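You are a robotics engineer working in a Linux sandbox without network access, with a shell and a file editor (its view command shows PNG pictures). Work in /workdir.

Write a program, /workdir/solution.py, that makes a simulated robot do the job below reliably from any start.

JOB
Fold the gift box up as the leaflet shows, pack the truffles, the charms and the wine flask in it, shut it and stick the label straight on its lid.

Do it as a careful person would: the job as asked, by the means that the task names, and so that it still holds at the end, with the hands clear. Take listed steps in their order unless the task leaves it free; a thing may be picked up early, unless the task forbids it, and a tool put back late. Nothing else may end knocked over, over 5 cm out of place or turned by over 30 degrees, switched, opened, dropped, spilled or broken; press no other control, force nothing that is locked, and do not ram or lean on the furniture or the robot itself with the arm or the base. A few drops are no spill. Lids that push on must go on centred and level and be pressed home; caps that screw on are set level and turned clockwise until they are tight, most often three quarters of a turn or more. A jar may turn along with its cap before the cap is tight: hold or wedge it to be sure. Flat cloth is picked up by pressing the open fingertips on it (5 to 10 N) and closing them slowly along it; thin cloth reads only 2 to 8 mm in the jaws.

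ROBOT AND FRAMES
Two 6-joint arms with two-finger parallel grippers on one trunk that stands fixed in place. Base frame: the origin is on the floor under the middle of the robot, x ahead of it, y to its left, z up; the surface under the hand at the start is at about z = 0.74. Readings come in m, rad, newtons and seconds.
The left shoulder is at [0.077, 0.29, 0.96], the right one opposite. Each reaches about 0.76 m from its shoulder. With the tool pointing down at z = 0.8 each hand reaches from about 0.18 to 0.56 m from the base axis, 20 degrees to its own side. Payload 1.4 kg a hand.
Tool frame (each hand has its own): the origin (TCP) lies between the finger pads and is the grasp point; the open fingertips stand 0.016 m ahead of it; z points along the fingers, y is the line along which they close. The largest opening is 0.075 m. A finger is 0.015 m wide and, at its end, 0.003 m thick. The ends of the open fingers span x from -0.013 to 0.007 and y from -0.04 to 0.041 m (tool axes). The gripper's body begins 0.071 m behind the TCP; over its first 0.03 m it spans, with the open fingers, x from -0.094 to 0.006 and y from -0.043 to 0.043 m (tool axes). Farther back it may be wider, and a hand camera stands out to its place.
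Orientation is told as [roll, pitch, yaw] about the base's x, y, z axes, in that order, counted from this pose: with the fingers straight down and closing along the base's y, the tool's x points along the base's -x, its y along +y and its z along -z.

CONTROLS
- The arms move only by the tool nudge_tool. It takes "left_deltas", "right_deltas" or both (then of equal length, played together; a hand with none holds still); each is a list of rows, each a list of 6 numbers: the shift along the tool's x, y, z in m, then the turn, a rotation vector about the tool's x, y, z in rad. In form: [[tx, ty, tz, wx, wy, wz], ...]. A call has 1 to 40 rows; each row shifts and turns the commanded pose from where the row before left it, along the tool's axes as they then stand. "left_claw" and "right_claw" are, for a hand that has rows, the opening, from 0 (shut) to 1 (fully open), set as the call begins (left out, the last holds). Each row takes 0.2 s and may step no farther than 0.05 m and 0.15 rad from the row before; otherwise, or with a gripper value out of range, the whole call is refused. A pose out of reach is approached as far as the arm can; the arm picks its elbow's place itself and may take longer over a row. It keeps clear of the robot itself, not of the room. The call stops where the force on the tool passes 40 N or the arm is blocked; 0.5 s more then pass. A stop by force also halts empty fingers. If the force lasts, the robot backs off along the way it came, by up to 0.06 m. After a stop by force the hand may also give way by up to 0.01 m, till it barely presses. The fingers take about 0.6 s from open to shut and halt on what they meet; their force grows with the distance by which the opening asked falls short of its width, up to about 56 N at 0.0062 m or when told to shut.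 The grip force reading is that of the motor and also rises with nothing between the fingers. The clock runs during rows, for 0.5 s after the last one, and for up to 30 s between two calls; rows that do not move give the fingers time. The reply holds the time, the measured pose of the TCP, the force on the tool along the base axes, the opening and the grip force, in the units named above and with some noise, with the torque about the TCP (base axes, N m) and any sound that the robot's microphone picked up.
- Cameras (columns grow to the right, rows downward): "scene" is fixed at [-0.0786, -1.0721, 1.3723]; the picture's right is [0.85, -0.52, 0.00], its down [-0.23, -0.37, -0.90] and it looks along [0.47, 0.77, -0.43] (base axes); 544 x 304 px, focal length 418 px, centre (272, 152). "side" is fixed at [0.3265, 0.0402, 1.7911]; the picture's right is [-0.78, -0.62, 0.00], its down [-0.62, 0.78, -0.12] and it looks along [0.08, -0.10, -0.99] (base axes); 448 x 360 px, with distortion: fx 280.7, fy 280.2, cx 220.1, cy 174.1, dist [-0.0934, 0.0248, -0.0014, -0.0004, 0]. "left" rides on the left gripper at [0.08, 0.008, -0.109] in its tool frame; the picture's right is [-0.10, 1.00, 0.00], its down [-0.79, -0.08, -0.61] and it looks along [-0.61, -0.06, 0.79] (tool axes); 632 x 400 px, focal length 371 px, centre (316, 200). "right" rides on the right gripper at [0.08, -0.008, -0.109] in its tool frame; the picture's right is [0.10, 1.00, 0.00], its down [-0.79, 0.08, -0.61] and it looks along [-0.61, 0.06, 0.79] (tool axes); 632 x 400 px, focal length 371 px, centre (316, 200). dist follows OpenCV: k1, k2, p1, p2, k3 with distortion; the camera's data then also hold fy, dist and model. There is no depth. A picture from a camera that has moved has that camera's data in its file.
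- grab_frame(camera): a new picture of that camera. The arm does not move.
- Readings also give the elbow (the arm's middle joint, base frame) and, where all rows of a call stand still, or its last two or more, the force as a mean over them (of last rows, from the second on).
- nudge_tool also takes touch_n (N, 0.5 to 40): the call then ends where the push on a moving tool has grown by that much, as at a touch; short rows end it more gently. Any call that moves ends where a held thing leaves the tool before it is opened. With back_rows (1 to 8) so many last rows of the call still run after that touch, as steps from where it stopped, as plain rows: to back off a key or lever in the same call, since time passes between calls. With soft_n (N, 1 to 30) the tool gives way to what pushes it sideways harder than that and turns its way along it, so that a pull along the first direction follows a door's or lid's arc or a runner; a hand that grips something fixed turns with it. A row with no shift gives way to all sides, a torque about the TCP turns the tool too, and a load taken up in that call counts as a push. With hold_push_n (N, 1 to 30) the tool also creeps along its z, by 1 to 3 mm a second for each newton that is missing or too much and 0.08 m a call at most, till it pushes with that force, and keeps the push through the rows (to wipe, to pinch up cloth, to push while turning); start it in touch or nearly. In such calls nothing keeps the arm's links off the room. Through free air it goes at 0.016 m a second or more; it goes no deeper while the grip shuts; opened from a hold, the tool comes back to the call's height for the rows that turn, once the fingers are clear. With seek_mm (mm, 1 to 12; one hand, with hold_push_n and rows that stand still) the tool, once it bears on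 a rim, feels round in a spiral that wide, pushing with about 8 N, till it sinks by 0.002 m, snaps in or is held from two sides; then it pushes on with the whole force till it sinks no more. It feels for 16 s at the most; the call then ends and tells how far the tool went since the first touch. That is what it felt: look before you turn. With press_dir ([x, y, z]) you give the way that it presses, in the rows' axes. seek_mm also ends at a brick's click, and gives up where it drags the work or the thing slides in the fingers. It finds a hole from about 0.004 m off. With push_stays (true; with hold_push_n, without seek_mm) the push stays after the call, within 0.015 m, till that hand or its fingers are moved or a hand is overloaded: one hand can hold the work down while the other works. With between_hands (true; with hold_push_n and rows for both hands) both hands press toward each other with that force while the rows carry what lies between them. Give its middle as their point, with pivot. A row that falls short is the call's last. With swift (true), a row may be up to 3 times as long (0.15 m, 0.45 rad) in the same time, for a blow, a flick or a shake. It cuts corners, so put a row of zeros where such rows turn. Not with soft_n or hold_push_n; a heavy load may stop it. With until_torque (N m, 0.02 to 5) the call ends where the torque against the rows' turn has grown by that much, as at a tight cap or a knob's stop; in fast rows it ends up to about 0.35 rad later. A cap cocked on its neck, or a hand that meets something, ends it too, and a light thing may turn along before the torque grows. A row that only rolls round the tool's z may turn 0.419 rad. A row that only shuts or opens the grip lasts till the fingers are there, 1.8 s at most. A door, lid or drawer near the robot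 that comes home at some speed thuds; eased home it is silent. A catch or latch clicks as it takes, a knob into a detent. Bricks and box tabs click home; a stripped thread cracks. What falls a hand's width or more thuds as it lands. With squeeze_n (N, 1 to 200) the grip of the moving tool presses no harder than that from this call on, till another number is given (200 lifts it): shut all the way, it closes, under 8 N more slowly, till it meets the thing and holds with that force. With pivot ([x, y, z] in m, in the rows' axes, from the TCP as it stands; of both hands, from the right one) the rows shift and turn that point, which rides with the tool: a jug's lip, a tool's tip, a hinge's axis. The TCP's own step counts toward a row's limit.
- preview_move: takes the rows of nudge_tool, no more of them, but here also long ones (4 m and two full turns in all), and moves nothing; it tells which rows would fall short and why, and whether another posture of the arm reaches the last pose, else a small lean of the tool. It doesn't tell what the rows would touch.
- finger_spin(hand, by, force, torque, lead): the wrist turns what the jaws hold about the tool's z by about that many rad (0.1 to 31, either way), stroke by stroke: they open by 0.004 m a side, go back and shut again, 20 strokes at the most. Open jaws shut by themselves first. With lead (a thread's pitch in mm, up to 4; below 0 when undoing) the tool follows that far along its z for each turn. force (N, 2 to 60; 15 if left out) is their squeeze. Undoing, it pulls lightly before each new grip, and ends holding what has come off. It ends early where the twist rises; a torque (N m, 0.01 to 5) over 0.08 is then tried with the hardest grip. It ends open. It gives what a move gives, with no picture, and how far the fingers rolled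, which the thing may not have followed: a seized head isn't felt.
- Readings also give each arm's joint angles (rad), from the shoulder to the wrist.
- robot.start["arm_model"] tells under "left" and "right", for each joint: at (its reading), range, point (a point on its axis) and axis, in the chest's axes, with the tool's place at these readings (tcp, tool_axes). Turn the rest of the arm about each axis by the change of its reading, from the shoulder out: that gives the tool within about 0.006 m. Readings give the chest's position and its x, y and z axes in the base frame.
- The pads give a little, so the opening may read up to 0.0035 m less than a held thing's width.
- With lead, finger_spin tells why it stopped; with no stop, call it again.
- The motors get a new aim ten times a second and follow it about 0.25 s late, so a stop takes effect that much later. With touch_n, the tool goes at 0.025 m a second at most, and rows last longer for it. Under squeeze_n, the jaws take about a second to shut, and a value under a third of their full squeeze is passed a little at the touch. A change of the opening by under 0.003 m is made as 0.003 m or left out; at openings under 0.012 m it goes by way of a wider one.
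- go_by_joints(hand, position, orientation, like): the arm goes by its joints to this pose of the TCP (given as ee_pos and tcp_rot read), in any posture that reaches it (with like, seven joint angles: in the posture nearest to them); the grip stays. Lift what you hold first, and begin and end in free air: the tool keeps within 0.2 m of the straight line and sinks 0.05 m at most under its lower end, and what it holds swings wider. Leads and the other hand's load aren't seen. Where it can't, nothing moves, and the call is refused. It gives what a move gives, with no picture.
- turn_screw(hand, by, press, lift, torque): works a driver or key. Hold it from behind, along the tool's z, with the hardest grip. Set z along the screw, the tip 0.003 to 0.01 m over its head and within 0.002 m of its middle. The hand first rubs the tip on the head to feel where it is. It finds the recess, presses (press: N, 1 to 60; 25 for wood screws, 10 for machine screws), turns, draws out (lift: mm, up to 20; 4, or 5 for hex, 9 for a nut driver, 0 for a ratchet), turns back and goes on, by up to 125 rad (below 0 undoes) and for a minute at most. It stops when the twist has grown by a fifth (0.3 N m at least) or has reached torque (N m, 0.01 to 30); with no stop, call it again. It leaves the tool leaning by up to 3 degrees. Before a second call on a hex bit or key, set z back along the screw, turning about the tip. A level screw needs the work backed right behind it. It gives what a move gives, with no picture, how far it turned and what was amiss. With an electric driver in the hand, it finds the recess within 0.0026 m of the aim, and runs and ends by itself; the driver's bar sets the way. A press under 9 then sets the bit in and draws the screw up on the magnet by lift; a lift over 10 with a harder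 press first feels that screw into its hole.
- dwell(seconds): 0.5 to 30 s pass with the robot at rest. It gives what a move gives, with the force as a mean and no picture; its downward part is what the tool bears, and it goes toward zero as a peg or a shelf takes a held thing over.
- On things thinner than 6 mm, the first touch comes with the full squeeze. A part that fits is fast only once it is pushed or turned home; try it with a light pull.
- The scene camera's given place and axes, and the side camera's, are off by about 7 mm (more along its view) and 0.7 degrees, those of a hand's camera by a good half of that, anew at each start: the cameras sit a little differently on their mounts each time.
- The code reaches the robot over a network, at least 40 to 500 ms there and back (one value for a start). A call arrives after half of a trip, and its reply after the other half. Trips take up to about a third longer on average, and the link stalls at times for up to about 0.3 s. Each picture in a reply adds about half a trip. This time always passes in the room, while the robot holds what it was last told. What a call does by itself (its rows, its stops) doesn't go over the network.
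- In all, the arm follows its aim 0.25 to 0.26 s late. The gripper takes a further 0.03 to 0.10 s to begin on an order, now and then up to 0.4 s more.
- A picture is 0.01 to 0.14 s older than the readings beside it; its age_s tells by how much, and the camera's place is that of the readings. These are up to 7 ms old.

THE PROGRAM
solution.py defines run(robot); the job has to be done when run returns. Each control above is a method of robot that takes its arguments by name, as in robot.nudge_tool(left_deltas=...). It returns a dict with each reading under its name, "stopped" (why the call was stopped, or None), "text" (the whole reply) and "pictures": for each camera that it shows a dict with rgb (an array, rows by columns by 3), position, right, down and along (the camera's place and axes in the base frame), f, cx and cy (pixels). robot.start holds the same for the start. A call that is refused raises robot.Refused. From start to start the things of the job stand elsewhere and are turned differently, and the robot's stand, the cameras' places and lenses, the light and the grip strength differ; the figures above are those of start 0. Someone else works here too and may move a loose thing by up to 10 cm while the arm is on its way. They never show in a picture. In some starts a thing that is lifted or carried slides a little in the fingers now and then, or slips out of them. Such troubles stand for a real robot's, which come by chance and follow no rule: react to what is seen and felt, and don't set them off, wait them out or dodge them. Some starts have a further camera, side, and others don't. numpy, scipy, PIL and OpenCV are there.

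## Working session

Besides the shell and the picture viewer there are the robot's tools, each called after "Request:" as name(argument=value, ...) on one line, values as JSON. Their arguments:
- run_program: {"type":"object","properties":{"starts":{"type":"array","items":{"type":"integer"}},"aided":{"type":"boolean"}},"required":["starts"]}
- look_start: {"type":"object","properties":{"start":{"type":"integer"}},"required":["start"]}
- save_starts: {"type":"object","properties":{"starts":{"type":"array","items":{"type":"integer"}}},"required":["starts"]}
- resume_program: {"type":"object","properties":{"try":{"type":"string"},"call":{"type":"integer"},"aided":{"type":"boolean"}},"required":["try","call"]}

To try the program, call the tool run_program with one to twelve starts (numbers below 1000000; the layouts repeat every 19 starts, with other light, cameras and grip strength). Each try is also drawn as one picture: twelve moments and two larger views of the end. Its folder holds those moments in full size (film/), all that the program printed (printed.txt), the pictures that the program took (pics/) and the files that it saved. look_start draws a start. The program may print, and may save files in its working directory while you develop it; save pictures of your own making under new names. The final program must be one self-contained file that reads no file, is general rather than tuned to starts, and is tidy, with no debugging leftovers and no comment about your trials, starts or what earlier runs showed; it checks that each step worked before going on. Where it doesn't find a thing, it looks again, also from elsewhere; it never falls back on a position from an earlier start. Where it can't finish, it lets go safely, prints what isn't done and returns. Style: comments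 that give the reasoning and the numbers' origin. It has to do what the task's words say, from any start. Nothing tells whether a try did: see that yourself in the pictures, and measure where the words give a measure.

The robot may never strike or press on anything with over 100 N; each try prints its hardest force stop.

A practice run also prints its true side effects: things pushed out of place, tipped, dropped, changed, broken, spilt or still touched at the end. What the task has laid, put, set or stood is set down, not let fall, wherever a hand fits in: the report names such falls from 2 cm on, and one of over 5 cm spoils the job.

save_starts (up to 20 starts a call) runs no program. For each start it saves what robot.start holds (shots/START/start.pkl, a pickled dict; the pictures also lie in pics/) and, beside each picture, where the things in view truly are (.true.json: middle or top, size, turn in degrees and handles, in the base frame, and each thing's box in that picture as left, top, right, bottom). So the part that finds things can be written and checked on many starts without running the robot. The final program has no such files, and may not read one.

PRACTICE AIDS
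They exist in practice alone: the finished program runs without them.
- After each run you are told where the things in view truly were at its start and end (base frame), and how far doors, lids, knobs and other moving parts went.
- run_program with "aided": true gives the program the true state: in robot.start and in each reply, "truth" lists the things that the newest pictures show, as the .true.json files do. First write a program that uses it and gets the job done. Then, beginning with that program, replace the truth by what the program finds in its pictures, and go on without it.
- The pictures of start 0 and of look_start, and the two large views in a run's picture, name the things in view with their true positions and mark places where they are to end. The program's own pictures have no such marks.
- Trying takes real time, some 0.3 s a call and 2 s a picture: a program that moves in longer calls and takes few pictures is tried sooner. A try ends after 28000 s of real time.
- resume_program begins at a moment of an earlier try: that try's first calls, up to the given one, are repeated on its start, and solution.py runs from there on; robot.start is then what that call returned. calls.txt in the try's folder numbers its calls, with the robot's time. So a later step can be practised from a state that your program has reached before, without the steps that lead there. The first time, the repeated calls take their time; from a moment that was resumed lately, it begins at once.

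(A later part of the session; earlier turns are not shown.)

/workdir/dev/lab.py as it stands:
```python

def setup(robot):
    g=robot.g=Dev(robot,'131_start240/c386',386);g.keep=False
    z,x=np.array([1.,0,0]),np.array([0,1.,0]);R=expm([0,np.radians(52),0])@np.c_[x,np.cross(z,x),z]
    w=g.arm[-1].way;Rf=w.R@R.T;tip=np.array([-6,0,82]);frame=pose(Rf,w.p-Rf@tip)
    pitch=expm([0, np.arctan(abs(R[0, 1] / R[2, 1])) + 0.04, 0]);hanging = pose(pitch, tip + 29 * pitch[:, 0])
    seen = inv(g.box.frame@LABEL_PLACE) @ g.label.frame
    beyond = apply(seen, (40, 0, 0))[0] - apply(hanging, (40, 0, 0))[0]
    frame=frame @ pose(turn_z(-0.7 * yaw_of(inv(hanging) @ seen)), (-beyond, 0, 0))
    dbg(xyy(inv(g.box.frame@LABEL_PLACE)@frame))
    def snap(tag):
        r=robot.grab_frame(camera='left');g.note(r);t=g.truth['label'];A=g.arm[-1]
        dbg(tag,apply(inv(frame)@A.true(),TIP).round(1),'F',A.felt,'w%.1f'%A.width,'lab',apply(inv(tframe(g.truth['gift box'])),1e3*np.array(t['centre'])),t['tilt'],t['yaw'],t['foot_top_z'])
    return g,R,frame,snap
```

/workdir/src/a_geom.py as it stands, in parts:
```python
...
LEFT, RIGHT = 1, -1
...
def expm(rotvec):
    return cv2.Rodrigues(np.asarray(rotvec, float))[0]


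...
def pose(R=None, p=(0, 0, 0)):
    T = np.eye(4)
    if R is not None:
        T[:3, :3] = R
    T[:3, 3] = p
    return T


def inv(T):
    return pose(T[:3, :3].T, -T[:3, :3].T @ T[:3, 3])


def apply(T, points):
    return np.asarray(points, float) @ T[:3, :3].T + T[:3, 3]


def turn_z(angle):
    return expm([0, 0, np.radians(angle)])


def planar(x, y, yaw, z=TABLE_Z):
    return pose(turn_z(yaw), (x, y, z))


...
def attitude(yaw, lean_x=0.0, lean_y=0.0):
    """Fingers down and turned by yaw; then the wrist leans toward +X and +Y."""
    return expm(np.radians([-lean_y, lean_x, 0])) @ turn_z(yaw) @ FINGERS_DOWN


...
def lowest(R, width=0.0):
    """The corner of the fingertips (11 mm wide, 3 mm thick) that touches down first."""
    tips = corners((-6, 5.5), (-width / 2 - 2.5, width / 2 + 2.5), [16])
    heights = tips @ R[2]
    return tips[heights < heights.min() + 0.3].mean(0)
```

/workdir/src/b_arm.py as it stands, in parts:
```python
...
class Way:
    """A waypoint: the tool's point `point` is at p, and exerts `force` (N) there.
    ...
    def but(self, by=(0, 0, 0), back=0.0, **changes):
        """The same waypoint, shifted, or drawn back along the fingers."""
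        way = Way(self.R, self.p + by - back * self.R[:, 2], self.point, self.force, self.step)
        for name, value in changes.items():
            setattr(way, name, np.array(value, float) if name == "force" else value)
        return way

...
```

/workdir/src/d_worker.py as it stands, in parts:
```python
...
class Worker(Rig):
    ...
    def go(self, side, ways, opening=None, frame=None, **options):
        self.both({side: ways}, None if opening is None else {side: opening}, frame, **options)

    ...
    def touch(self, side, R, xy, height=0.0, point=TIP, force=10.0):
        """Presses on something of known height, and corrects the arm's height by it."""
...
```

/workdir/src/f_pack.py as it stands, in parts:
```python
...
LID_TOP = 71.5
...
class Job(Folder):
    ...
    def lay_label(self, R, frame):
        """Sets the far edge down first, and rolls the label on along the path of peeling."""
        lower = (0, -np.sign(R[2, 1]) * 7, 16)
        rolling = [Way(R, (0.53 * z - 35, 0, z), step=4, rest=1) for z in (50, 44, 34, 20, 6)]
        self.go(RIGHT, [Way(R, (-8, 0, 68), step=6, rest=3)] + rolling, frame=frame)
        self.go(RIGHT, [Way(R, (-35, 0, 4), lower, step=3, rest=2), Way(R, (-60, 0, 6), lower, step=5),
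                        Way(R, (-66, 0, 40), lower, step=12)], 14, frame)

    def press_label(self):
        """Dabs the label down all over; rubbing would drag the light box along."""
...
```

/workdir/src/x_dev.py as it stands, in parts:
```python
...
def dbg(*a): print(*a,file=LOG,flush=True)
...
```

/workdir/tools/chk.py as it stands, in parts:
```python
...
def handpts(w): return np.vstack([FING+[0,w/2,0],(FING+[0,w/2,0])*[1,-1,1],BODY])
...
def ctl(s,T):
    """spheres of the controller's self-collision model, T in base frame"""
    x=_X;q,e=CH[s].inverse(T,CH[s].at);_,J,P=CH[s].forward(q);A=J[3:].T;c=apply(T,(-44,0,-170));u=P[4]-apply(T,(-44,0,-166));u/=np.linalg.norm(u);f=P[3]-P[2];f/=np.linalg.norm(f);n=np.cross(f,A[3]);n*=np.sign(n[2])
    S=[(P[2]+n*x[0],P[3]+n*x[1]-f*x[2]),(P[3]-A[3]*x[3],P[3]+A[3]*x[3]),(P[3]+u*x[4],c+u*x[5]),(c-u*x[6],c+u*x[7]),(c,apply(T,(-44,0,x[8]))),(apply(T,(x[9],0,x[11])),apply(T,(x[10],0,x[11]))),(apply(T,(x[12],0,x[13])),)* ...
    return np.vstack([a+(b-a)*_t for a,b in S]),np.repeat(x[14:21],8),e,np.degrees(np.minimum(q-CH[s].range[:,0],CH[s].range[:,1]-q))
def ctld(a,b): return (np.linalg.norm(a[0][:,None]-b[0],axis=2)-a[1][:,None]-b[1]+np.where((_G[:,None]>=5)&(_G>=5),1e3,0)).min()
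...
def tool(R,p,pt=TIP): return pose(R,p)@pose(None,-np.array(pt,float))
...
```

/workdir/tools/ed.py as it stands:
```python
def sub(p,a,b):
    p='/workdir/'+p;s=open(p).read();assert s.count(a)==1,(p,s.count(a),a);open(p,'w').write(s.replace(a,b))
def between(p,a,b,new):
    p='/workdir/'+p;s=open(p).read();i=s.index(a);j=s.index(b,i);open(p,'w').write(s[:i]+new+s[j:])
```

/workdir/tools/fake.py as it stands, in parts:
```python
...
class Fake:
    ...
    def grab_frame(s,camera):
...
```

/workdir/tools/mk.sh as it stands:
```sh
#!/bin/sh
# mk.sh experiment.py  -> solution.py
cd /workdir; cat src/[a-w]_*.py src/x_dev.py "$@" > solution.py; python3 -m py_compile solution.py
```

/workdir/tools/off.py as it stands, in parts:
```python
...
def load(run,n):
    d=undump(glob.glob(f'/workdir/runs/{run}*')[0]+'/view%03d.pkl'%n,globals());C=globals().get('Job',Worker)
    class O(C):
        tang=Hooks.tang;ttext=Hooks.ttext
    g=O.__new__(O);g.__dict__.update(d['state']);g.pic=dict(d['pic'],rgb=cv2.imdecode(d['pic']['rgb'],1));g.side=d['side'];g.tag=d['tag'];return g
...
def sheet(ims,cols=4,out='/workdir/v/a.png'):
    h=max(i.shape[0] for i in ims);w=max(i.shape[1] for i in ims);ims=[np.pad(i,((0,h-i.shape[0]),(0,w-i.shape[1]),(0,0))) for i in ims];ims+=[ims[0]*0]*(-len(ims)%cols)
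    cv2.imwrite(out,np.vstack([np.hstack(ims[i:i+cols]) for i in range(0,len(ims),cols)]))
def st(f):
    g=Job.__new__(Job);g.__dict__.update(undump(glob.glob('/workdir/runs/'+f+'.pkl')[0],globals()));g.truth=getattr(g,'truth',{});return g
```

Request:
resume_program(try="131_start240", call=386, aided=true)

```text
start 240: the program ran to its end; ended at 839 s after 3 calls; force stops 0; side effects: none; picture: runs/138_start240/film.png
truly, at the start (base frame, m): gift box middle [0.28, -0.095, 0.741], turned -105.0 degrees; truffles middle [0.367, 0.269, 0.753], turned -90.0 degrees; gift box inside top [0.284, -0.096, 0.743], turned -105.0 degrees; charms middle [0.282, 0.27, 0.753], turned -90.0 degrees; wine flask middle [0.452, 0.269, 0.755], turned 0.0 degrees; label middle [0.372, -0.445, 0.815], turned -73.0 degrees; gift box back wall middle [0.369, -0.118, 0.741], turned to -0.0 degrees (shut 90.0, open 0.0); gift box left inner wall middle [0.332, 0.105, 0.741], turned to 0.0 degrees (shut 90.0, open 0.0); gift box left wall top middle [0.323, 0.068, 0.741], turned to 0.0 degrees (shut 90.0, open 0.0); gift box right back ear middle [0.338, -0.229, 0.741], turned to 0.0 degrees (shut 90.0, open 0.0); gift box right outer wall middle [0.247, -0.219, 0.741], turned to -0.0 degrees (shut 90.0, open 0.0); gift box left outer wall middle [0.313, 0.03, 0.741], turned to -0.0 degrees (shut 90.0, open 0.0); gift box front wall middle [0.191, -0.071, 0.741], turned to 0.0 degrees (shut 90.0, open 0.0); gift box left front ear middle [0.222, 0.04, 0.741], turned to -0.0 degrees (shut 90.0, open 0.0); gift box lid middle [0.456, -0.141, 0.741], turned to -0.0 degrees (shut 90.0, open 0.0); gift box left back ear middle [0.397, -0.006, 0.741],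 turned to 0.0 degrees (shut 90.0, open 0.0)
truly, at the end (base frame, m): label middle [0.373, -0.023, 0.815], turned -71.0 degrees; gift box tuck flap middle [0.318, -0.023, 0.781], turned to 90.9 degrees (shut 90.0, open 0.0); gift box lid middle [0.369, -0.005, 0.813], turned to 88.7 degrees (shut 90.0, open 0.0); gift box front wall middle [0.315, -0.024, 0.777], turned to 89.3 degrees (shut 90.0, open 0.0); gift box right wall top middle [0.399, -0.09, 0.812], turned to 92.9 degrees (shut 90.0, open 0.0); gift box right lid wing middle [0.397, -0.082, 0.786], turned to 91.0 degrees (shut 90.0, open 0.0); gift box right inner wall middle [0.398, -0.086, 0.777], turned to 86.6 degrees (shut 90.0, open 0.0); gift box right outer wall middle [0.4, -0.093, 0.777], turned to 89.6 degrees (shut 90.0, open 0.0); gift box left wall top middle [0.339, 0.08, 0.812], turned to 91.7 degrees (shut 90.0, open 0.0); gift box left lid wing middle [0.343, 0.072, 0.786], turned to 90.8 degrees (shut 90.0, open 0.0); gift box left inner wall middle [0.34, 0.077, 0.777], turned to 87.7 degrees (shut 90.0, open 0.0); gift box back wall middle [0.422, 0.014, 0.777], turned to 90.9 degrees (shut 90.0, open 0.0); gift box left outer wall middle [0.338, 0.083, 0.777], turned to 89.6 degrees (shut 90.0, open 0.0); gift tray middle [0.367, 0.269, 0.746], turned -90.0 degrees; label feeder middle [0.413, -0.432, 0.777], turned -73.0 degrees
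truly, parts that move: gift box back wall turns from 90 (shut) to 0 (open) degrees: -0 at the start, -0 to 91.1 on the way, 90.9 at the end; gift box left inner wall turns from 90 (shut) to 0 (open) degrees: 0 at the start, 0 to 87.7 on the way, 87.7 at the end; gift box left wall top turns from 90 (shut) to 0 (open) degrees: 0 at the start, 0 to 91.7 on the way, 91.7 at the end; gift box right back ear turns from 90 (shut) to 0 (open) degrees: 0 at the start, 0 to 0 on the way, 0 at the end; gift box right outer wall turns from 90 (shut) to 0 (open) degrees: -0 at the start, -0 to 89.6 on the way, 89.6 at the end; gift box left outer wall turns from 90 (shut) to 0 (open) degrees: -0 at the start, -0 to 89.6 on the way, 89.6 at the end; gift box front wall turns from 90 (shut) to 0 (open) degrees: 0 at the start, 0 to 89.3 on the way, 89.3 at the end; gift box left front ear turns from 90 (shut) to 0 (open) degrees: -0 at the start, -0 to -0 on the way, -0 at the end
```

```bash
cd /workdir && cut -c1-220 runs/138_start240/dbg.txt; tail -4 runs/138_start240/calls.txt | tr '\n' ';'
```

```text
[ 2.6  0.8 -0.8]
839 c386 lay_label  | B=91 F=89 L=89 T=91 lbe~90 lfe~90 li=88 lo=90 lt=92 lw=91 rbe~90 rfe=90 ri=87 ro=90 rt=93 rw=91 box(371 -4 y20 t0)
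out [-62.5   1.0  44.6] F [ 0.1 -0.7 -2.7] w14.1 lab [ -4.6 -18.5  75.0] 0 -71.0 [0.814, 0.815]
386 829.1 s grab_frame;387 835.6 s nudge_tool;388 838.8 s nudge_tool;389 838.8 s grab_frame;
```

```bash
cd /workdir && cut -c1-230 tools/chk.py | head -70; sed -n '/^def attitude/,/^def /p;/^def lowest/,/^def /p;/^def clearance/,/^class /p' src/a_geom.py | head -70
```

```text
import sys,pickle;sys.path.insert(0,'/workdir/src')
from a_geom import *
from scipy.spatial import ConvexHull,cKDTree
np.set_printoptions(precision=1,floatmode='fixed',suppress=True,linewidth=170)
_m=pickle.load(open('/workdir/v/state7.pkl','rb'))['model'];CH={s:Chain(_m[NAME[s]],pose(None,(0,0,960))) for s in(1,-1)}
def hullpts(V,step=4):
    V=np.array(V,float);H=ConvexHull(V);o=[]
    for t in V[H.simplices]:
        n=int(max(np.linalg.norm(t-np.roll(t,1,0),axis=1))/step)+1
        o+=[t[0]+(t[1]-t[0])*i/n+(t[2]-t[0])*j/n for i in range(n+1) for j in range(n+1-i)]
    o=np.array(o);return o[np.unique((o/step*1.5).round(),axis=0,return_index=True)[1]]
def boxp(x,y,z): return [(a,b,c) for a in x for b in y for c in z]
SEC=[(16,-6,3),(0,-19,6),(-10,-28,11),(-21,-37,17),(-41,-63,25),(-54,-92,25)]
FING=np.vstack([hullpts([(x,y,z) for z,xs,t in SEC[i:i+2] for x in(xs,5.5) for y in(0,t if x>0 or z>-5 else t*.6)],2.5) for i in range(5)])
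BODY=np.vstack([hullpts(boxp((-92,6),(-50,50),(-55,-80)),5),hullpts(boxp((-94,6),(-43,43),(-71,-101)),5),
  hullpts([(-44+30*cosd(a),30*sind(a),z) for a in range(0,360,30) for z in(-80,-200)],6),hullpts(boxp((64,96),(-24,24),(-93,-127)),5),hullpts(boxp((0,70),(-15,15),(-105,-125)),6)])
def handpts(w): return np.vstack([FING+[0,w/2,0],(FING+[0,w/2,0])*[1,-1,1],BODY])
def armpts(s,T,B):
    q,e=CH[s].inverse(B@T,CH[s].at);P=apply(inv(B),CH[s].forward(q)[2]);return q,e,np.vstack([np.linspace(P[2],P[3],14),np.linspace(P[3],apply(T,(-44,0,-170)),5)])
def bulge(s,T,B,q):
    _,J,P=CH[s].forward(q);u=J[3:,4];c=apply(B@T,(-44,0,-186));u=u*np.sign(u@(P[4]-c)) if np.linalg.norm(P[4]-c)>25 else u;a=J[3:,3];b=np.cross(u,a)
    return apply(inv(B),[c+u*l+31*(a*cosd(t)+b*sind(t)) for l in range(0,80,13) for t in range(0,360,20)])
_t=np.linspace(0,1,8)[:,None];_G=np.arange(56)//8;_X=[60,0,-18,10,33,63,7,56,-104,-42,-42,-52,92,-126,45,42,35,34,20,69,9]
def ctl(s,T):
    """spheres of the controller's self-collision model, T in base frame"""
    x=_X;q,e=CH[s].inverse(T,CH[s].at);_,J,P=CH[s].forward(q);A=J[3:].T;c=apply(T,(-44,0,-170));u=P[4]-apply(T,(-44,0,-166));u/=np.linalg.norm(u);f=P[3]-P[2];f/=np.linalg.norm(f);n=np.cross(f,A[3]);n*=np.sign(n[2])
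    S=[(P[2]+n*x[0],P[3]+n*x[1]-f*x[2]),(P[3]-A[3]*x[3],P[3]+A[3]*x[3]),(P[3]+u*x[4],c+u*x[5]),(c-u*x[6],c+u*x[7]),(c,apply(T,(-44,0,x[8]))),(apply(T,(x[9],0,x[11])),apply(T,(x[10],0,x[11]))),(apply(T,(x[12],0,x[13])),)*2]
    return np.vstack([a+(b-a)*_t for a,b in S]),np.repeat(x[14:21],8),e,np.degrees(np.minimum(q-CH[s].range[:,0],CH[s].range[:,1]-q))
def ctld(a,b): return (np.linalg.norm(a[0][:,None]-b[0],axis=2)-a[1][:,None]-b[1]+np.where((_G[:,None]>=5)&(_G>=5),1e3,0)).min()
def shelf(W): return np.hypot(np.maximum(W[:,0]-120,0),np.maximum(W[:,2]-870,0)).min()-48
def pdist(name,T,P):
    L=apply(inv(T),P);O=np.array(PANELS[name][3],float);A=O[None];D=np.roll(O,-1,0)[None]-A;R=L[:,None,:2]-A
    t=np.clip((R*D).sum(2)/(D*D).sum(2),0,1);d=np.linalg.norm(R-t[...,None]*D,axis=2).min(1)
    c=D[...,0]*R[...,1]-D[...,1]*R[...,0];ins=(c>=0).all(1)|(c<=0).all(1)
    return np.hypot(np.where(ins,0,d),L[:,2]-1)
_pp=panel_poses
def panel_poses(a): return {k:a.get('root',np.eye(4))@v for k,v in _pp(a).items()}
def flipT(th):
    R=expm([0,np.radians(th),0]);p=np.array([56.5,0,1]);return pose(R,p-R@p)
def nm(n): return n if isinstance(n,str) else n[0].replace(' ear','E')+'LR'[n[1]<0]
def tool(R,p,pt=TIP): return pose(R,p)@pose(None,-np.array(pt,float))
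def check(ang,hands,B=None,lim=12,skip=18):
    """hands={s:(T,width)}; prints near things. points within `skip` of the tip plane are reported separately"""
    B=planar(340,0,0) if B is None else B;PP=panel_poses(ang);o=[];C={}
    for s,(T,w) in hands.items():
        H=handpts(w);P=apply(T,H);far=H[:,2]<16-skip;q,e,A=armpts(s,T,B);r=[];U=bulge(s,T,B,q);H=np.vstack([H,apply(inv(T),U)]);P=np.vstack([P,U]);far=H[:,2]<16-skip;C[s]=(P,A)
        mg=np.degrees(np.minimum(q-CH[s].range[:,0],CH[s].range[:,1]-q))
        if e>1 or mg.min()<6: r.append('REACH e%.0f j%d:%.0f'%(e,mg.argmin()+1,mg.min()))
        if P[far,2].min()<lim-4: r.append('table:%.0f'%P[far,2].min())
        sh=shelf(apply(B,P))
        if sh<10: r.append('shelf:%.0f'%sh)
        for n in PANELS:
            d=pdist(n,PP[n],P);da=pdist(n,PP[n],A).min()-38;k=np.where(far,d,99).argmin()
            if d[k]<lim: r.append('%s:%.0f@%d,%d,%d'%(nm(n),d[k],*H[k]))
            elif d.min()<lim/2: r.append('(%s:%.0f)'%(nm(n),d.min()))
            if da<lim: r.append('%s:arm%.0f'%(nm(n),da))
        o.append('LR'[s<0]+' '+' '.join(r))
    if len(C)==2:
        d=cKDTree(C[1][0]).query(C[-1][0])[0].min();d=min(d,cKDTree(C[1][1]).query(C[-1][1])[0].min()-76,*[cKDTree(C[s][0]).query(C[-s][1])[0].min()-38 for s in C]);o.append('hands:%.0f ctl:%.0f'%(d,ctld(*[ctl(s,B@hands[s][0]) for
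    return ' | '.join(o)
def draw(scenes,out='/workdir/v/a.png',views=((0,0),(90,0),(0,90)),sc=.62,cols=None):
    rows=[]
    for ang,hands in scenes:
        ims=[];PP=panel_poses(ang)
        for az,el in views:
            V=np.array([[sind(az),-cosd(az),0],[-cosd(az)*sind(el),-sind(az)*sind(el),-cosd(el)]]);im=np.full((250,330,3),255,'u1');c=np.array([165,125+95*cosd(el)])
            f=lambda P:(np.asarray(P)@V.T*sc+c).astype('i4')
            for s,(T,w) in hands.items():
                for u in f(apply(T,handpts(w))[::2]):
                    if 0<=u[0]<330 and 0<=u[1]<250: im[u[1],u[0]]=(200,80,0) if s>0 else(0,150,0)
def clearance(points, block):
    """How far the nearest point keeps outside an upright block, given by its corners."""
    beyond = np.maximum(block.min(0) - points, points - block.max(0))
    return (np.linalg.norm(np.maximum(beyond, 0), axis=1) + np.minimum(beyond.max(1), 0)).min()


def cosd(a):
    return np.cos(np.radians(a))


def sind(a):
    return np.sin(np.radians(a))


def attitude(yaw, lean_x=0.0, lean_y=0.0):
def attitude(yaw, lean_x=0.0, lean_y=0.0):
    """Fingers down and turned by yaw; then the wrist leans toward +X and +Y."""
    """Fingers down and turned by yaw; then the wrist leans toward +X and +Y."""
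    return expm(np.radians([-lean_y, lean_x, 0])) @ turn_z(yaw) @ FINGERS_DOWN
    return expm(np.radians([-lean_y, lean_x, 0])) @ turn_z(yaw) @ FINGERS_DOWN




class Chain:
class Chain:
    """One arm's kinematics, from the model that the robot gives at the start."""
    JOINTS = [0, 1, 3, 4, 5, 6]         # the third of the seven readings is a dummy

    def __init__(self, model, chest):
        self.at = np.array(model["at"])[self.JOINTS]
        self.range = np.array(model["range"])[self.JOINTS]
        self.points = apply(chest, 1e3 * np.array(model["point"])[self.JOINTS])
        axes = np.array(model["axis"])[self.JOINTS] @ chest[:3, :3].T
        self.axes = axes / np.linalg.norm(axes, axis=1)[:, None]
        R = Rotation.from_matrix(np.array(model["tool_axes"]).T).as_matrix()
        self.tool = chest @ pose(R, 1e3 * np.array(model["tcp"]))

    def forward(self, q):
        """The tool's pose, the Jacobian and a point on each joint's axis."""
        T, axes, points = np.eye(4), [], []
        for axis, point, angle in zip(self.axes, self.points, q - self.at):
            axes.append(T[:3, :3] @ axis)
            points.append(apply(T, point))
            R = expm(axis * angle)
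            T = T @ pose(R, point - R @ point)
        T, axes, points = T @ self.tool, np.array(axes), np.array(points)
        return T, np.vstack([np.cross(axes, T[:3, 3] - points).T, axes.T]), points

    def inverse(self, goal, q, bias=0.0):
        """Joint angles for a pose, searched from q, and what is left over in mm.

        They stay in range with `bias` added, too. Where the ranges don't allow both, the
        place goes before the attitude.
        """
        scale, (low, high) = np.array([1, 1, 1, 70, 70, 70.0]), self.range.T    # 70 mm: a finger
        low, high = np.maximum(low, low - bias), np.minimum(high, high - bias)
        guess, least, damping = np.clip(q, low, high), np.inf, 10.0
        for _ in range(40):
            T, slopes, _ = self.forward(guess)
            error = scale * np.r_[goal[:3, 3] - T[:3, 3], logm(goal[:3, :3] @ T[:3, :3].T)]
            if error @ error < least:
                q, J, e, least = guess, slopes * scale[:, None], error, error @ error
                damping = max(damping / 5, 10)
            else:
                damping *= 20
            # A joint that is driven against its stop is left out of the step.
            free = np.ones(6, bool)
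            for _ in range(2):
                step = np.linalg.solve((J * free).T @ (J * free) + damping * np.eye(6),
```

```bash
cd /workdir && cat > /tmp/lp.py <<'EOF'
import sys;sys.path.insert(0,'/workdir/tools')
from chk import *
import itertools
def RL(pitch,heading,roll):
    z,x=turn_z(heading)[:,0],-roll*turn_z(heading)[:,1]
    return expm([0,np.radians(pitch),0])@np.c_[x,np.cross(z,x),z]
def low(R):
    c=np.array([(x,y,16) for x in(-6,5.5) for y in(-3,3)],float);return c[(c@R.T)[:,2].argmin()]
Bs=[planar(345,0,8),planar(375,-3,20),planar(330,-40,-5)]
Rs=[(52,0,-1),(52,0,1),(58,12,-1),(64,-12,-1),(58,-12,1),(64,12,1),(52,24,-1),(52,-24,-1)]
res=[]
LP=pose(None,(-1,-18,71.5))
RH={}
for b,B in enumerate(Bs):
  for r in Rs:
    T=LP@tool(RL(*r),(-28,0,12));c=ctl(-1,B@T)
    if c[2]<1 and c[3].min()>2: RH[b,r]=(cKDTree(apply(T,handpts(14))),c)
print(list(RH))
for yaw,lx,ly in itertools.product((-135,-110,-90,-60,-30,0,30,60,90),(-10,0,10,20),(20,35,50,60)):
    R=attitude(yaw,lx,ly);T=LP@tool(R,(20,22,0),low(R));P=apply(T,handpts(0));H=handpts(0)
    zc=P[H[:,2]<-5,2].min()-71.5
    d=[];c=[];m=[]
    for b,B in enumerate(Bs):
        L=ctl(1,B@T);m.append(L[3].min()-100*(L[2]>1))
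        for (bb,r),(tree,cr) in RH.items():
            if bb==b:
                c.append(ctld(L,cr))
                if b==0: d.append(tree.query(P[::3])[0].min())
    res.append((min(min(d),min(c),2*min(m),zc*4),yaw,lx,ly,min(d),min(c),min(m),zc))
for r in sorted(res)[::-1][:14]: print(np.round(r))
EOF
python3 /tmp/lp.py; grep -h -A3 "def label_attitude" src/f_pack.py | head -1; tools/py - <<'EOF'
from off import *
import collections
C=collections.Counter()
for f in sorted(glob.glob('/workdir/runs/1[12-3][0-9]_start*/dbg.txt')):
    for l in open(f):
        if ' lay_label' in l:
            try:
                g=st(f.split('/')[-2]+'/'+l.split()[1]);R=(inv(g.box.frame)@g.arm[-1].way.pose())[:3,:3]
                C[(int(np.sign(R[1,0])),round(np.degrees(np.arcsin(R[1,2]))/12)*12,round(np.degrees(np.arctan(abs(R[0,1]/R[2,1])))/6)*6)]+=1
            except Exception as e: pass
print(C)
EOF
```

```text
[(0, (52, 0, 1)), (0, (58, -12, 1)), (0, (64, 12, 1)), (0, (52, 24, -1)), (1, (52, 0, -1)), (1, (52, 0, 1)), (1, (58, 12, -1)), (1, (58, -12, 1)), (1, (64, 12, 1)), (1, (52, 24, -1)), (2, (52, 0, 1)), (2, (58, -12, 1)), (2, (64, 12, 1))]
[ 21.0 -60.0  20.0  50.0  21.0  59.0  35.0   6.0]
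[ 21.0 -60.0  20.0  35.0  21.0  55.0  31.0  13.0]
[ 16.0 -60.0  20.0  20.0  16.0  31.0  14.0  16.0]
[14.0 60.0 20.0 20.0 14.0 51.0 12.0 11.0]
[ 14.0 -90.0  20.0  35.0  14.0  41.0  35.0  15.0]
[ 13.0 -30.0  20.0  50.0  13.0  70.0  34.0   4.0]
[ 12.0 -90.0  20.0  20.0  12.0  37.0  18.0  17.0]
[  9.0 -30.0  10.0  50.0   9.0  58.0  39.0   9.0]
[  8.0 -60.0  10.0  35.0   8.0  44.0  48.0  15.0]
[ 7.0 30.0 20.0 20.0  7.0 27.0 21.0 11.0]
[  6.0 -60.0  10.0  50.0   6.0  41.0  40.0   5.0]
[ 6.0 60.0 10.0 20.0  6.0 41.0  8.0 13.0]
[  5.0 -30.0   0.0  50.0   5.0  32.0  45.0  10.0]
[  4.0 -30.0  20.0  20.0   4.0  26.0  16.0  16.0]
    def label_attitude(self, box_weight):
Counter({(-1, 0, 54): 20, (1, 12, 54): 10, (1, 0, 54): 7})
```

```bash
cd /workdir && tools/py - <<'EOF'
from ed import *
between('src/f_pack.py','    def lay_label(self, R, frame):','    def press_label(self):','''    def lay_label(self, R, frame):
        """Sets the far edge down first, and rolls the label on along the path of peeling.

        A left fingertip then holds it down, or it might stay stuck to the finger that is under it.
        """
        lower, lean = (0, -np.sign(R[2, 1]) * 7, 16), attitude(-60, 23, 35)     # away from that hand
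        pin = Way(lean, (21, 0, LID_TOP + 14), lowest(lean), step=12)
        aside = pin.but((15, 50, 60), step=30)
        rolling = [Way(R, (0.53 * z - 35, 0, z), step=4, rest=1) for z in (50, 44, 34, 20, 10)]
        self.go(RIGHT, [Way(R, (-8, 0, 68), step=6, rest=3)] + rolling, frame=frame)
        with contextlib.suppress(Trouble):      # if the other wrist bars it, the glue has to do
            self.go(LEFT, [aside, pin.but(rest=3)], 0)
            self.touch(LEFT, lean, pin.p[:2], LID_TOP, pin.point, 8)
        self.go(RIGHT, [Way(R, (-35, 0, 4), lower, step=3, rest=2), Way(R, (-60, 0, 6), lower, step=5),
                        Way(R, (-66, 0, 40), lower, step=12)], 14, frame)
        self.go(LEFT, [pin.but(step=5), aside])

''')
EOF
sed -n '/def lay_label/,/def press_label/p' src/f_pack.py | tail -4
cat > dev/m1.py <<'EOF'

def run(robot):
    g,R,frame,snap=setup(robot);g.watch=('lay_label',)
    play=g.play
    def p2(paths,*a,**k):
        r=play(paths,*a,**k);robot.grab_frame(camera='scene');snap('');return r
    g.play=p2
    g.lay_label(R,frame)
EOF
tools/mk.sh dev/lab.py dev/m1.py
```

```text
                        Way(R, (-66, 0, 40), lower, step=12)], 14, frame)
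        self.go(LEFT, [pin.but(step=5), aside])

    def press_label(self):
```

Request:
resume_program(try="131_start240", call=386, aided=true)

```text
start 240: the program ran to its end; ended at 846 s after 15 calls; force stops 0; side effects: none; picture: runs/139_start240/film.png
truly, at the start (base frame, m): gift box middle [0.28, -0.095, 0.741], turned -105.0 degrees; truffles middle [0.367, 0.269, 0.753], turned -90.0 degrees; gift box inside top [0.284, -0.096, 0.743], turned -105.0 degrees; charms middle [0.282, 0.27, 0.753], turned -90.0 degrees; wine flask middle [0.452, 0.269, 0.755], turned 0.0 degrees; label middle [0.372, -0.445, 0.815], turned -73.0 degrees; gift box back wall middle [0.369, -0.118, 0.741], turned to -0.0 degrees (shut 90.0, open 0.0); gift box left inner wall middle [0.332, 0.105, 0.741], turned to 0.0 degrees (shut 90.0, open 0.0); gift box left wall top middle [0.323, 0.068, 0.741], turned to 0.0 degrees (shut 90.0, open 0.0); gift box right back ear middle [0.338, -0.229, 0.741], turned to 0.0 degrees (shut 90.0, open 0.0); gift box right outer wall middle [0.247, -0.219, 0.741], turned to -0.0 degrees (shut 90.0, open 0.0); gift box left outer wall middle [0.313, 0.03, 0.741], turned to -0.0 degrees (shut 90.0, open 0.0); gift box front wall middle [0.191, -0.071, 0.741], turned to 0.0 degrees (shut 90.0, open 0.0); gift box left front ear middle [0.222, 0.04, 0.741], turned to -0.0 degrees (shut 90.0, open 0.0); gift box lid middle [0.456, -0.141, 0.741], turned to -0.0 degrees (shut 90.0, open 0.0); gift box left back ear middle [0.397, -0.006, 0.741], turned to 0.0 degrees (shut 90.0, open 0.0)
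truly, at the end (base frame, m): label middle [0.372, -0.023, 0.812], turned -71.0 degrees; gift box lid middle [0.369, -0.005, 0.81], turned to 91.3 degrees (shut 90.0, open 0.0); gift box front wall middle [0.315, -0.024, 0.777], turned to 89.3 degrees (shut 90.0, open 0.0); gift box tuck flap middle [0.318, -0.023, 0.776], turned to 88.3 degrees (shut 90.0, open 0.0); gift box left wall top middle [0.339, 0.08, 0.812], turned to 91.6 degrees (shut 90.0, open 0.0); gift box right wall top middle [0.399, -0.09, 0.812], turned to 92.8 degrees (shut 90.0, open 0.0); gift box left lid wing middle [0.344, 0.073, 0.784], turned to 90.8 degrees (shut 90.0, open 0.0); gift box left inner wall middle [0.34, 0.076, 0.777], turned to 87.8 degrees (shut 90.0, open 0.0); gift box right inner wall middle [0.397, -0.087, 0.777], turned to 86.6 degrees (shut 90.0, open 0.0); gift box back wall middle [0.422, 0.013, 0.777], turned to 91.1 degrees (shut 90.0, open 0.0); gift box left outer wall middle [0.338, 0.083, 0.777], turned to 89.6 degrees (shut 90.0, open 0.0); gift box right outer wall middle [0.4, -0.093, 0.777], turned to 89.6 degrees (shut 90.0, open 0.0); gift tray middle [0.367, 0.269, 0.746], turned -90.0 degrees; gift box leaflet middle [0.8, 0.044, 0.873], turned -98.0 degrees; label feeder middle [0.413, -0.432, 0.777], turned -73.0 degrees
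truly, parts that move: gift box back wall turns from 90 (shut) to 0 (open) degrees: -0 at the start, -0 to 91.1 on the way, 91.1 at the end; gift box left inner wall turns from 90 (shut) to 0 (open) degrees: 0 at the start, 0 to 87.8 on the way, 87.8 at the end; gift box left wall top turns from 90 (shut) to 0 (open) degrees: 0 at the start, 0 to 91.7 on the way, 91.6 at the end; gift box right back ear turns from 90 (shut) to 0 (open) degrees: 0 at the start, 0 to 0 on the way, 0 at the end; gift box right outer wall turns from 90 (shut) to 0 (open) degrees: -0 at the start, -0 to 89.6 on the way, 89.6 at the end; gift box left outer wall turns from 90 (shut) to 0 (open) degrees: -0 at the start, -0 to 89.6 on the way, 89.6 at the end; gift box front wall turns from 90 (shut) to 0 (open) degrees: 0 at the start, 0 to 89.3 on the way, 89.3 at the end; gift box left front ear turns from 90 (shut) to 0 (open) degrees: -0 at the start, -0 to -0 on the way, -0 at the end
```

```bash
cd /workdir && cut -c1-130 runs/139_start240/dbg.txt; python3 - <<'EOF'
import cv2,numpy as np,glob
fs=sorted(glob.glob('/workdir/runs/139_start240/pics/*scene.png'))[-5:]
ims=[cv2.resize(cv2.imread(f)[70:230,190:370],None,fx=2,fy=2,interpolation=cv2.INTER_CUBIC) for f in fs]
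fs=sorted(glob.glob('/workdir/runs/139_start240/pics/*left.png'))[-5:]
im2=[cv2.resize(cv2.imread(f),(360,228)) for f in fs]
cv2.imwrite('/workdir/v/a.png',np.vstack([np.hstack(ims),np.hstack(im2)]))
EOF
```

```text
[ 2.6  0.8 -0.8]
      c387 R [-28 -17  82]>[-26 -15  85] F[0 0 3] w0 | B=91 F=89 L=90 T=90 lbe~90 lfe~90 li=88 lo=90 lt=92 lw=91 rbe~90 rfe=90 ri=
 [-27.8   1.8  13.7] F [0.3 0.3 2.7] w0.4 lab [  0.8 -18.4  83.0] 1 -71.0 [0.813, 0.834]
      c390 L [21  0 86]>[18  1 84] F[2 0 0] w0 | B=91 F=89 L=90 T=90 lbe~90 lfe~90 li=88 lo=90 lt=92 lw=91 rbe~90 rfe=90 ri=87 ro=
 [-28.0   1.9  13.6] F [-0.6 -0.8  2.1] w0.4 lab [  0.8 -18.4  83.0] 1 -71.0 [0.813, 0.834]
      c393 L [21  0 72]>[18  2 72] F[ 0  2 14] w0 | B=91 F=89 L=91 T=88 lbe=90 lfe~90 li=88 lo=90 lt=92 lw=91 rbe~90 rfe=90 ri=87 
 [-28.9   1.7  12.3] F [ 1.5  1.3 -2.0] w0.4 lab [ -0.5 -19.0  82.0] 2 -71.0 [0.811, 0.833]
      c396 R [-64 -16 112]>[-66 -16 112] F[ 1  0 -2] w14 | B=91 F=89 L=91 T=88 lbe=90 lfe~90 li=88 lo=90 lt=92 lw=91 rbe~90 rfe=90
 [-62.4   0.8  44.8] F [ 1.3 -0.4 -1.7] w14.1 lab [ -5.6 -18.2  72.0] 2 -71.0 [0.811, 0.814]
      c399 L [ 36  50 146]>[ 36  50 144] F[ 4 -2 -1] w0 | B=91 F=89 L=91 T=88 lbe=90 lfe~90 li=88 lo=90 lt=92 lw=91 rbe~90 rfe=90 
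 [-62.4   1.0  44.8] F [ 0.4  0.0 -0.3] w14.1 lab [ -5.6 -18.2  72.0] 2 -71.0 [0.811, 0.814]
846 c386 lay_label  | B~91 F~89 L~91 T~88 b=93 lbe=90 lfe~90 li~88 lo~90 lt~92 lw~91 rbe~90 rfe~90 ri~87 ro~90 rt~93 rw~91 box(371
```

View /workdir/v/a.png

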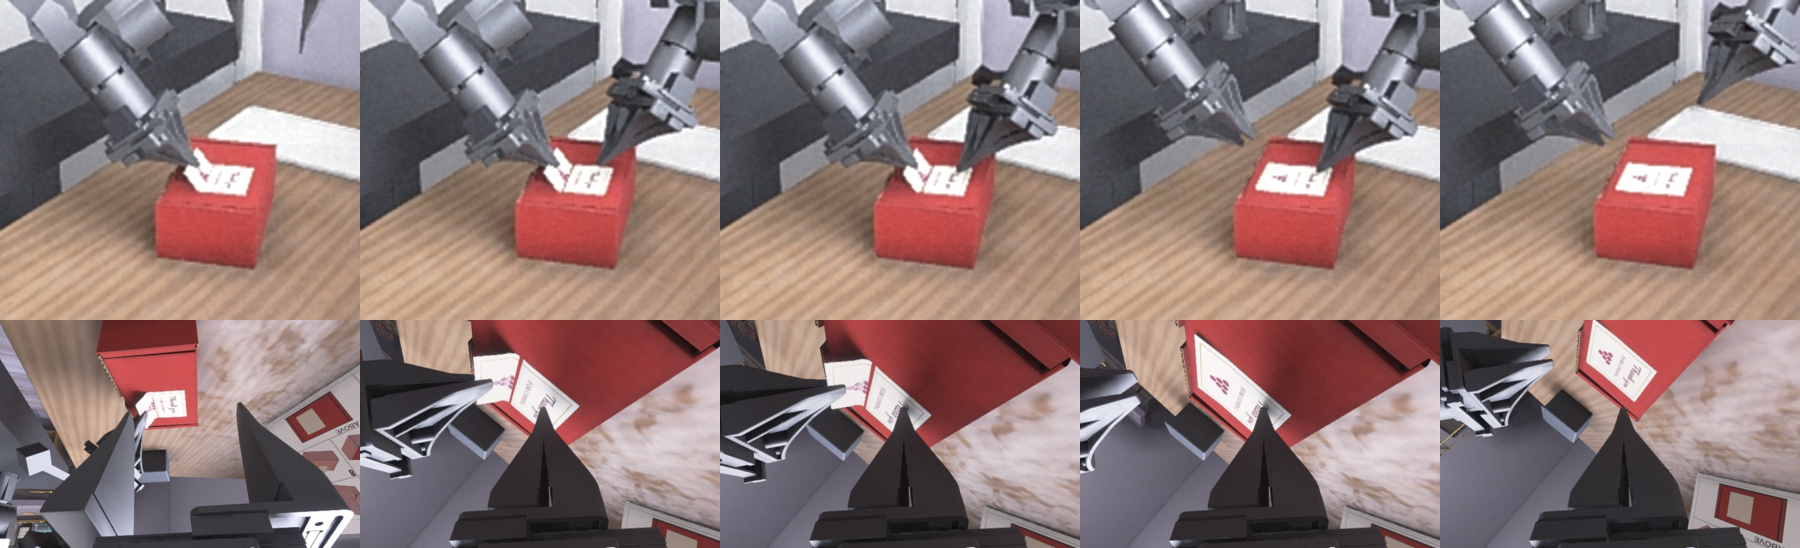

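```bash
cd /workdir && grep -h "^END" runs/131_start*/dbg.txt | sed 's/.*box(/box(/' ; sed -n '/SAVED s5/,$p' runs/131_start233/dbg.txt | sed 's/| .*box(/| box(/' | cut -c1-150; sed -n '/^def make_goods/,/^def \|^class /p' src/c_vision.py; tools/py - <<'EOF'
from off import *
ims=[]
for n in (73,74):
    g=load('131_start233',n);im=g.pic['rgb'][...,::-1].copy();ims.append(im);print(n,g.side,g.tag)
sheet(ims,2)
EOF
```

```text
box(340 12 y11 t0) c[-2, 2, 28, 0, 0] l[-3, -16, 72, -1, 2] t[-1, 6, 11, 0, 0] w[-3, 8, 46, -2, 0]
box(314 3 y5 t0) c[-3, 1, 28, -1, 0] l[0, -18, 72, 0, 2] t[2, 9, 11, 0, 0] w[-3, 7, 46, -2, 0]
box(359 -5 y21 t0) c[-2, 3, 28, -2, 0] l[1, -21, 72, -1, 2] t[-3, 9, 11, -1, 0] w[0, -12, 46, -1, 0]
box(347 42 y17 t0) c[4, 2, 28, 1, 0] l[1, -18, 72, -1, 2] t[-1, 7, 11, 0, 0] w[-3, 2, 46, -1, 0]
box(337 -7 y9 t0) c[0, 2, 28, 0, 0] l[-1, -17, 72, -1, 2] t[0, 6, 11, -1, 0] w[-2, 2, 46, -1, 0]
box(343 -18 y13 t0) c[3, -1, 28, 1, 0] l[-3, -21, 72, 0, 2] t[0, 5, 11, 1, 0] w[0, 2, 46, 0, 0]
SAVED s5 call 228 t=554
560 c228 carry L   | box(356 -31 y27 t0)
    look L v54 q0.99  e(-0.4 -0.1 y0.0) rt-3 ri+4 li+3 lt-3 sh [-2.2  1.8 -0.0]
    settle off 6.6
    settle off 4.4
    settle off 3.0
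    item v58 ffles e(-3.3 1.4 y-0.6)
     inbox True v60 0
610 c233 pack_item truffles  | box(362 -30 y28 t0)
    look L v61 q0.99  e(-0.9 0.0 y0.6) rt-3 ri+4 li+3 lt-3 sh [-2.4  1.9  0.8]
    settle off 3.9
    settle off 2.7
    item v65 harms e(-3.5 0.6 y-0.8)
     inbox True v67 0
652 c253 pack_item charms  | box(362 -30 y28 t0)
    settle off 5.5
    look L v68 q0.97  e(-0.4 0.4 y0.6) rt-3 ri+4 li+3 lt-3 sh [-1.9  2.3  0.9]
    settle off 7.5
    settle off 4.1
    item v72 flask e(0.2 17.8 y-0.3)
    settle off 3.5
     inbox False v74 0
692 c273 pack_item wine flask  TROUBLE it isn't in the box | box(362 -30 y28 t0)
    settle off 3.6
    look L v75 q0.99  e(-0.3 0.6 y0.8) rt-3 ri+4 li+3 lt-3 sh [-2.3  2.1  1.2]
    settle off 4.1
    settle off 2.7
    settle off 4.4
    settle off 3.6
    settle off 3.8
733 c294 pack_item wine flask  TROUBLE it isn't found | box(362 -30 y28 t0)
    settle off 5.9
    look L v82 q0.98  e(0.2 1.0 y0.8) rt-3 ri+4 li+3 lt-3 sh [-2.7  1.8  0.6]
    settle off 4.8
    settle off 3.4
    settle off 3.6
778 c307 pack_item wine flask  TROUBLE it isn't found | box(362 -30 y28 t0)
    settle off 2.8
    look L v89 q0.99  e(0.1 1.0 y0.7) rt-3 ri+4 li+3 lt-3 sh [-2.4  1.6  0.8]
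    settle off 2.6
    settle off 5.3
    settle off 3.7
    settle off 7.4
824 c320 pack_item wine flask  TROUBLE it isn't found | box(362 -30 y28 t0)
STOP packing the goods packing the wine flask: it isn't found
def make_goods():
    """The three goods in the order of packing, as measured; each is long along its Y."""
    # The flask's wine shows at its shoulder and round a white label; its neck is gilt.
    flask = Thing({"body": (None, None, None, _both([(-23, 39), (23, 39)])),
                   "neck": (None, None, None, [(-7, 39), (7, 39), (7, 61), (-7, 61)])}, amber, (10, 21))
    flask.inside["body"] = np.vstack([corners((-16, -6, 6, 16), (-33, -29, 30, 34), [0]),
                                      corners((-20, 20), (-15, 0, 15), [0])])
    flask.inside["neck"] = corners((-3, 3), [50], [0])
    label = [(-17, -29), (17, -29), (17, 19.5), (-17, 19.5)]
    flask.marks.insert(0, Thing({"body": (None, None, None, label)}, paper, (21, 21)))
    # Shadows are as dark as the truffles' box, but a gilt line runs round its lid.
    truffles = Thing.block((50, 105), dark, (5, 22))
    line = Thing.block((45.5, 100), gilt, (22, 22))
    line.inside["body"] = line.rim["body"][:, 0] - 1.2 * line.rim["body"][:, 2]
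    truffles.marks = [line]
    return {"truffles": truffles,
            "charms": Thing.block((50, 80), teal, (5, 21)),
            "wine flask": flask}
73 None pack_item
74 1 pack_item
```

View /workdir/v/a.png

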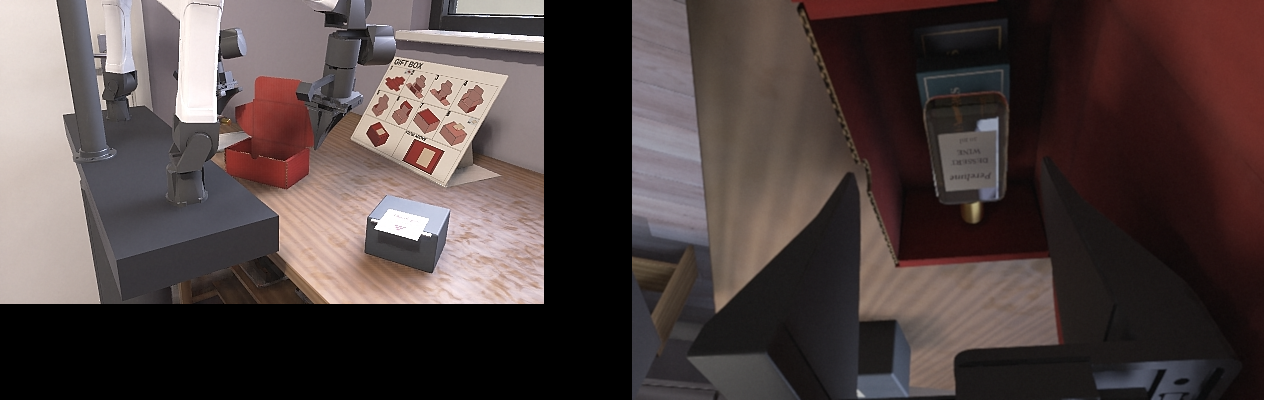

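```bash
cd /workdir && cat tools/inbox.py | cut -c1-250; sed -n '/^def paper/,/^def /p;/^def amber/,/^def /p' src/c_vision.py; sed -n '/    def search/,/    def measure/p' src/c_vision.py
```

```text
import sys,cv2,glob,json,numpy as np
ims=[]
for run in sys.argv[1:]:
    fs=sorted(glob.glob('/workdir/runs/%s/pics/*_left.png'%run));hit=[]
    for f in fs:
        n=int(f.split('/')[-1][:3])
        if not glob.glob('/workdir/runs/%s/pics/%03d_scene.png'%(run,n+1)) and glob.glob('/workdir/runs/%s/pics/%03d_scene.png'%(run,n-5)) and n>250: hit.append(f)
    f=hit[-1];im=cv2.resize(cv2.imread(f),(474,300));cv2.putText(im,run+' '+f.split('/')[-1][:3],(4,16),0,.55,(0,255,255),1);ims.append(im)
while len(ims)%3: ims.append(0*ims[0])
cv2.imwrite('/workdir/v/a.png',np.vstack([np.hstack(ims[i:i+3]) for i in range(0,len(ims),3)]))
def amber(r, g, b):
    """The wine gives 0.2 or more, wood 0.1; the last term leaves out the card."""
    return (np.clip((r - b) / (r + g + b + 30), 0.06, 0.2) / 0.14
            - 2 * np.maximum(red_card(r, g, b) - 0.5, 0))


def paper(r, g, b):
def paper(r, g, b):
    """The flask's label is three or four times as bright in blue as the wine round it."""
    return 0.8 * np.log(b + 20)


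def white(r, g, b):
    def search(self, views, span, turn, step=10.0, turn_step=6.0, strict=0.0):
        """Tries poses all round the present one, and keeps that which stands out best.

        Gives by how much its colour test exceeds that just outside its silhouette, less
        `strict` times the scatter out there, which tells against the corner of a larger thing.
        """
        poses = panel_poses(self.angles, self.panels)
        top = (0, 0, self.heights[1])
        inside = np.vstack([apply(poses[name], grid + top) for name, grid in self.inside.items()])
        ring = np.vstack([apply(poses[name], rim[::4, 0] + 1.2 * step * rim[::4, 2] + (0, 0, z))
                          for name, rim in self.rim.items() for z in self.heights])
        probes = []
        for view in views:
            wide = copy.copy(view)      # takes in what may come into view at other poses
            wide.f = view.f / 2
            free = sample(self.cover(wide), wide.project(apply(self.frame, ring)), 0, 1) == 0
            probes.append((view, inside, ring[free]))
        shifts = corners(*[np.arange(-span, span + 1, step)] * 2, [0])[:, None]
        best, start = -np.inf, self.frame
        for yaw in np.arange(-turn, turn + 1, turn_step):
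            frame, score = start @ pose(turn_z(yaw)), 0
            for view, *groups in probes:
                means, seen = [], 1.0
                for points in groups:
                    uv = view.project(apply(frame, points) + shifts)
                    values = sample(view.test(self.colour), uv, 0)
                    count = np.isfinite(values).sum(1)
                    means.append(np.nansum(values, 1) / np.maximum(count, 1))
                    seen = np.minimum(seen, count / max(len(points), 1))
                squares = np.nansum((values - means[1][:, None]) ** 2, 1)
                scatter = np.sqrt(squares / np.maximum(count, 1))
                score = score + (means[0] - means[1] - strict * scatter) * np.sqrt(seen) / len(views)
            if score.max() > best:
                best, self.frame = score.max(), pose(None, shifts[score.argmax(), 0]) @ frame
        return best

    def mismatch(self, views):
        """The area, in cm2, that is coloured in the pictures or in the model but not in both."""
        total = 0.0
        for view in views:
            colour, cover = view.test(self.colour), self.cover(view) > 0
            wrong = (cover & (colour < 0.5)) | (~cover & (colour > 0.5))
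            depth = np.linalg.norm(self.frame[:3, 3] - view.T[:3, 3])
            total += wrong.sum() * (depth / view.f[0] / 10) ** 2
        return total

    def cut_edge(self, view, name):
        """The length, in cm, over which a panel's brown cut edge shows as a line across the colour."""
        T = self.frame @ panel_poses(self.angles, self.panels)[name]
        points, along, _ = self.rim[name].transpose(1, 0, 2)
        points = points + (0, 0, np.mean(self.heights))
        uv = view.project(apply(T, points))
        normal = (view.project(apply(T, points + along)) - uv)[:, ::-1] * (1, -1)
        normal /= np.linalg.norm(normal, axis=1, keepdims=True) + 1e-9
        across = uv[:, None] + np.arange(-10, 11)[:, None] * normal[:, None]
        profile = sample(view.test(self.colour), across)
        dip = np.nan_to_num(np.minimum(profile[:, :-12], profile[:, 12:]) - profile[:, 6:-6])
        return 0.4 * np.clip(2 * dip.max(1), 0, 1).sum()

    def measure(self, views, crease, turns):
```

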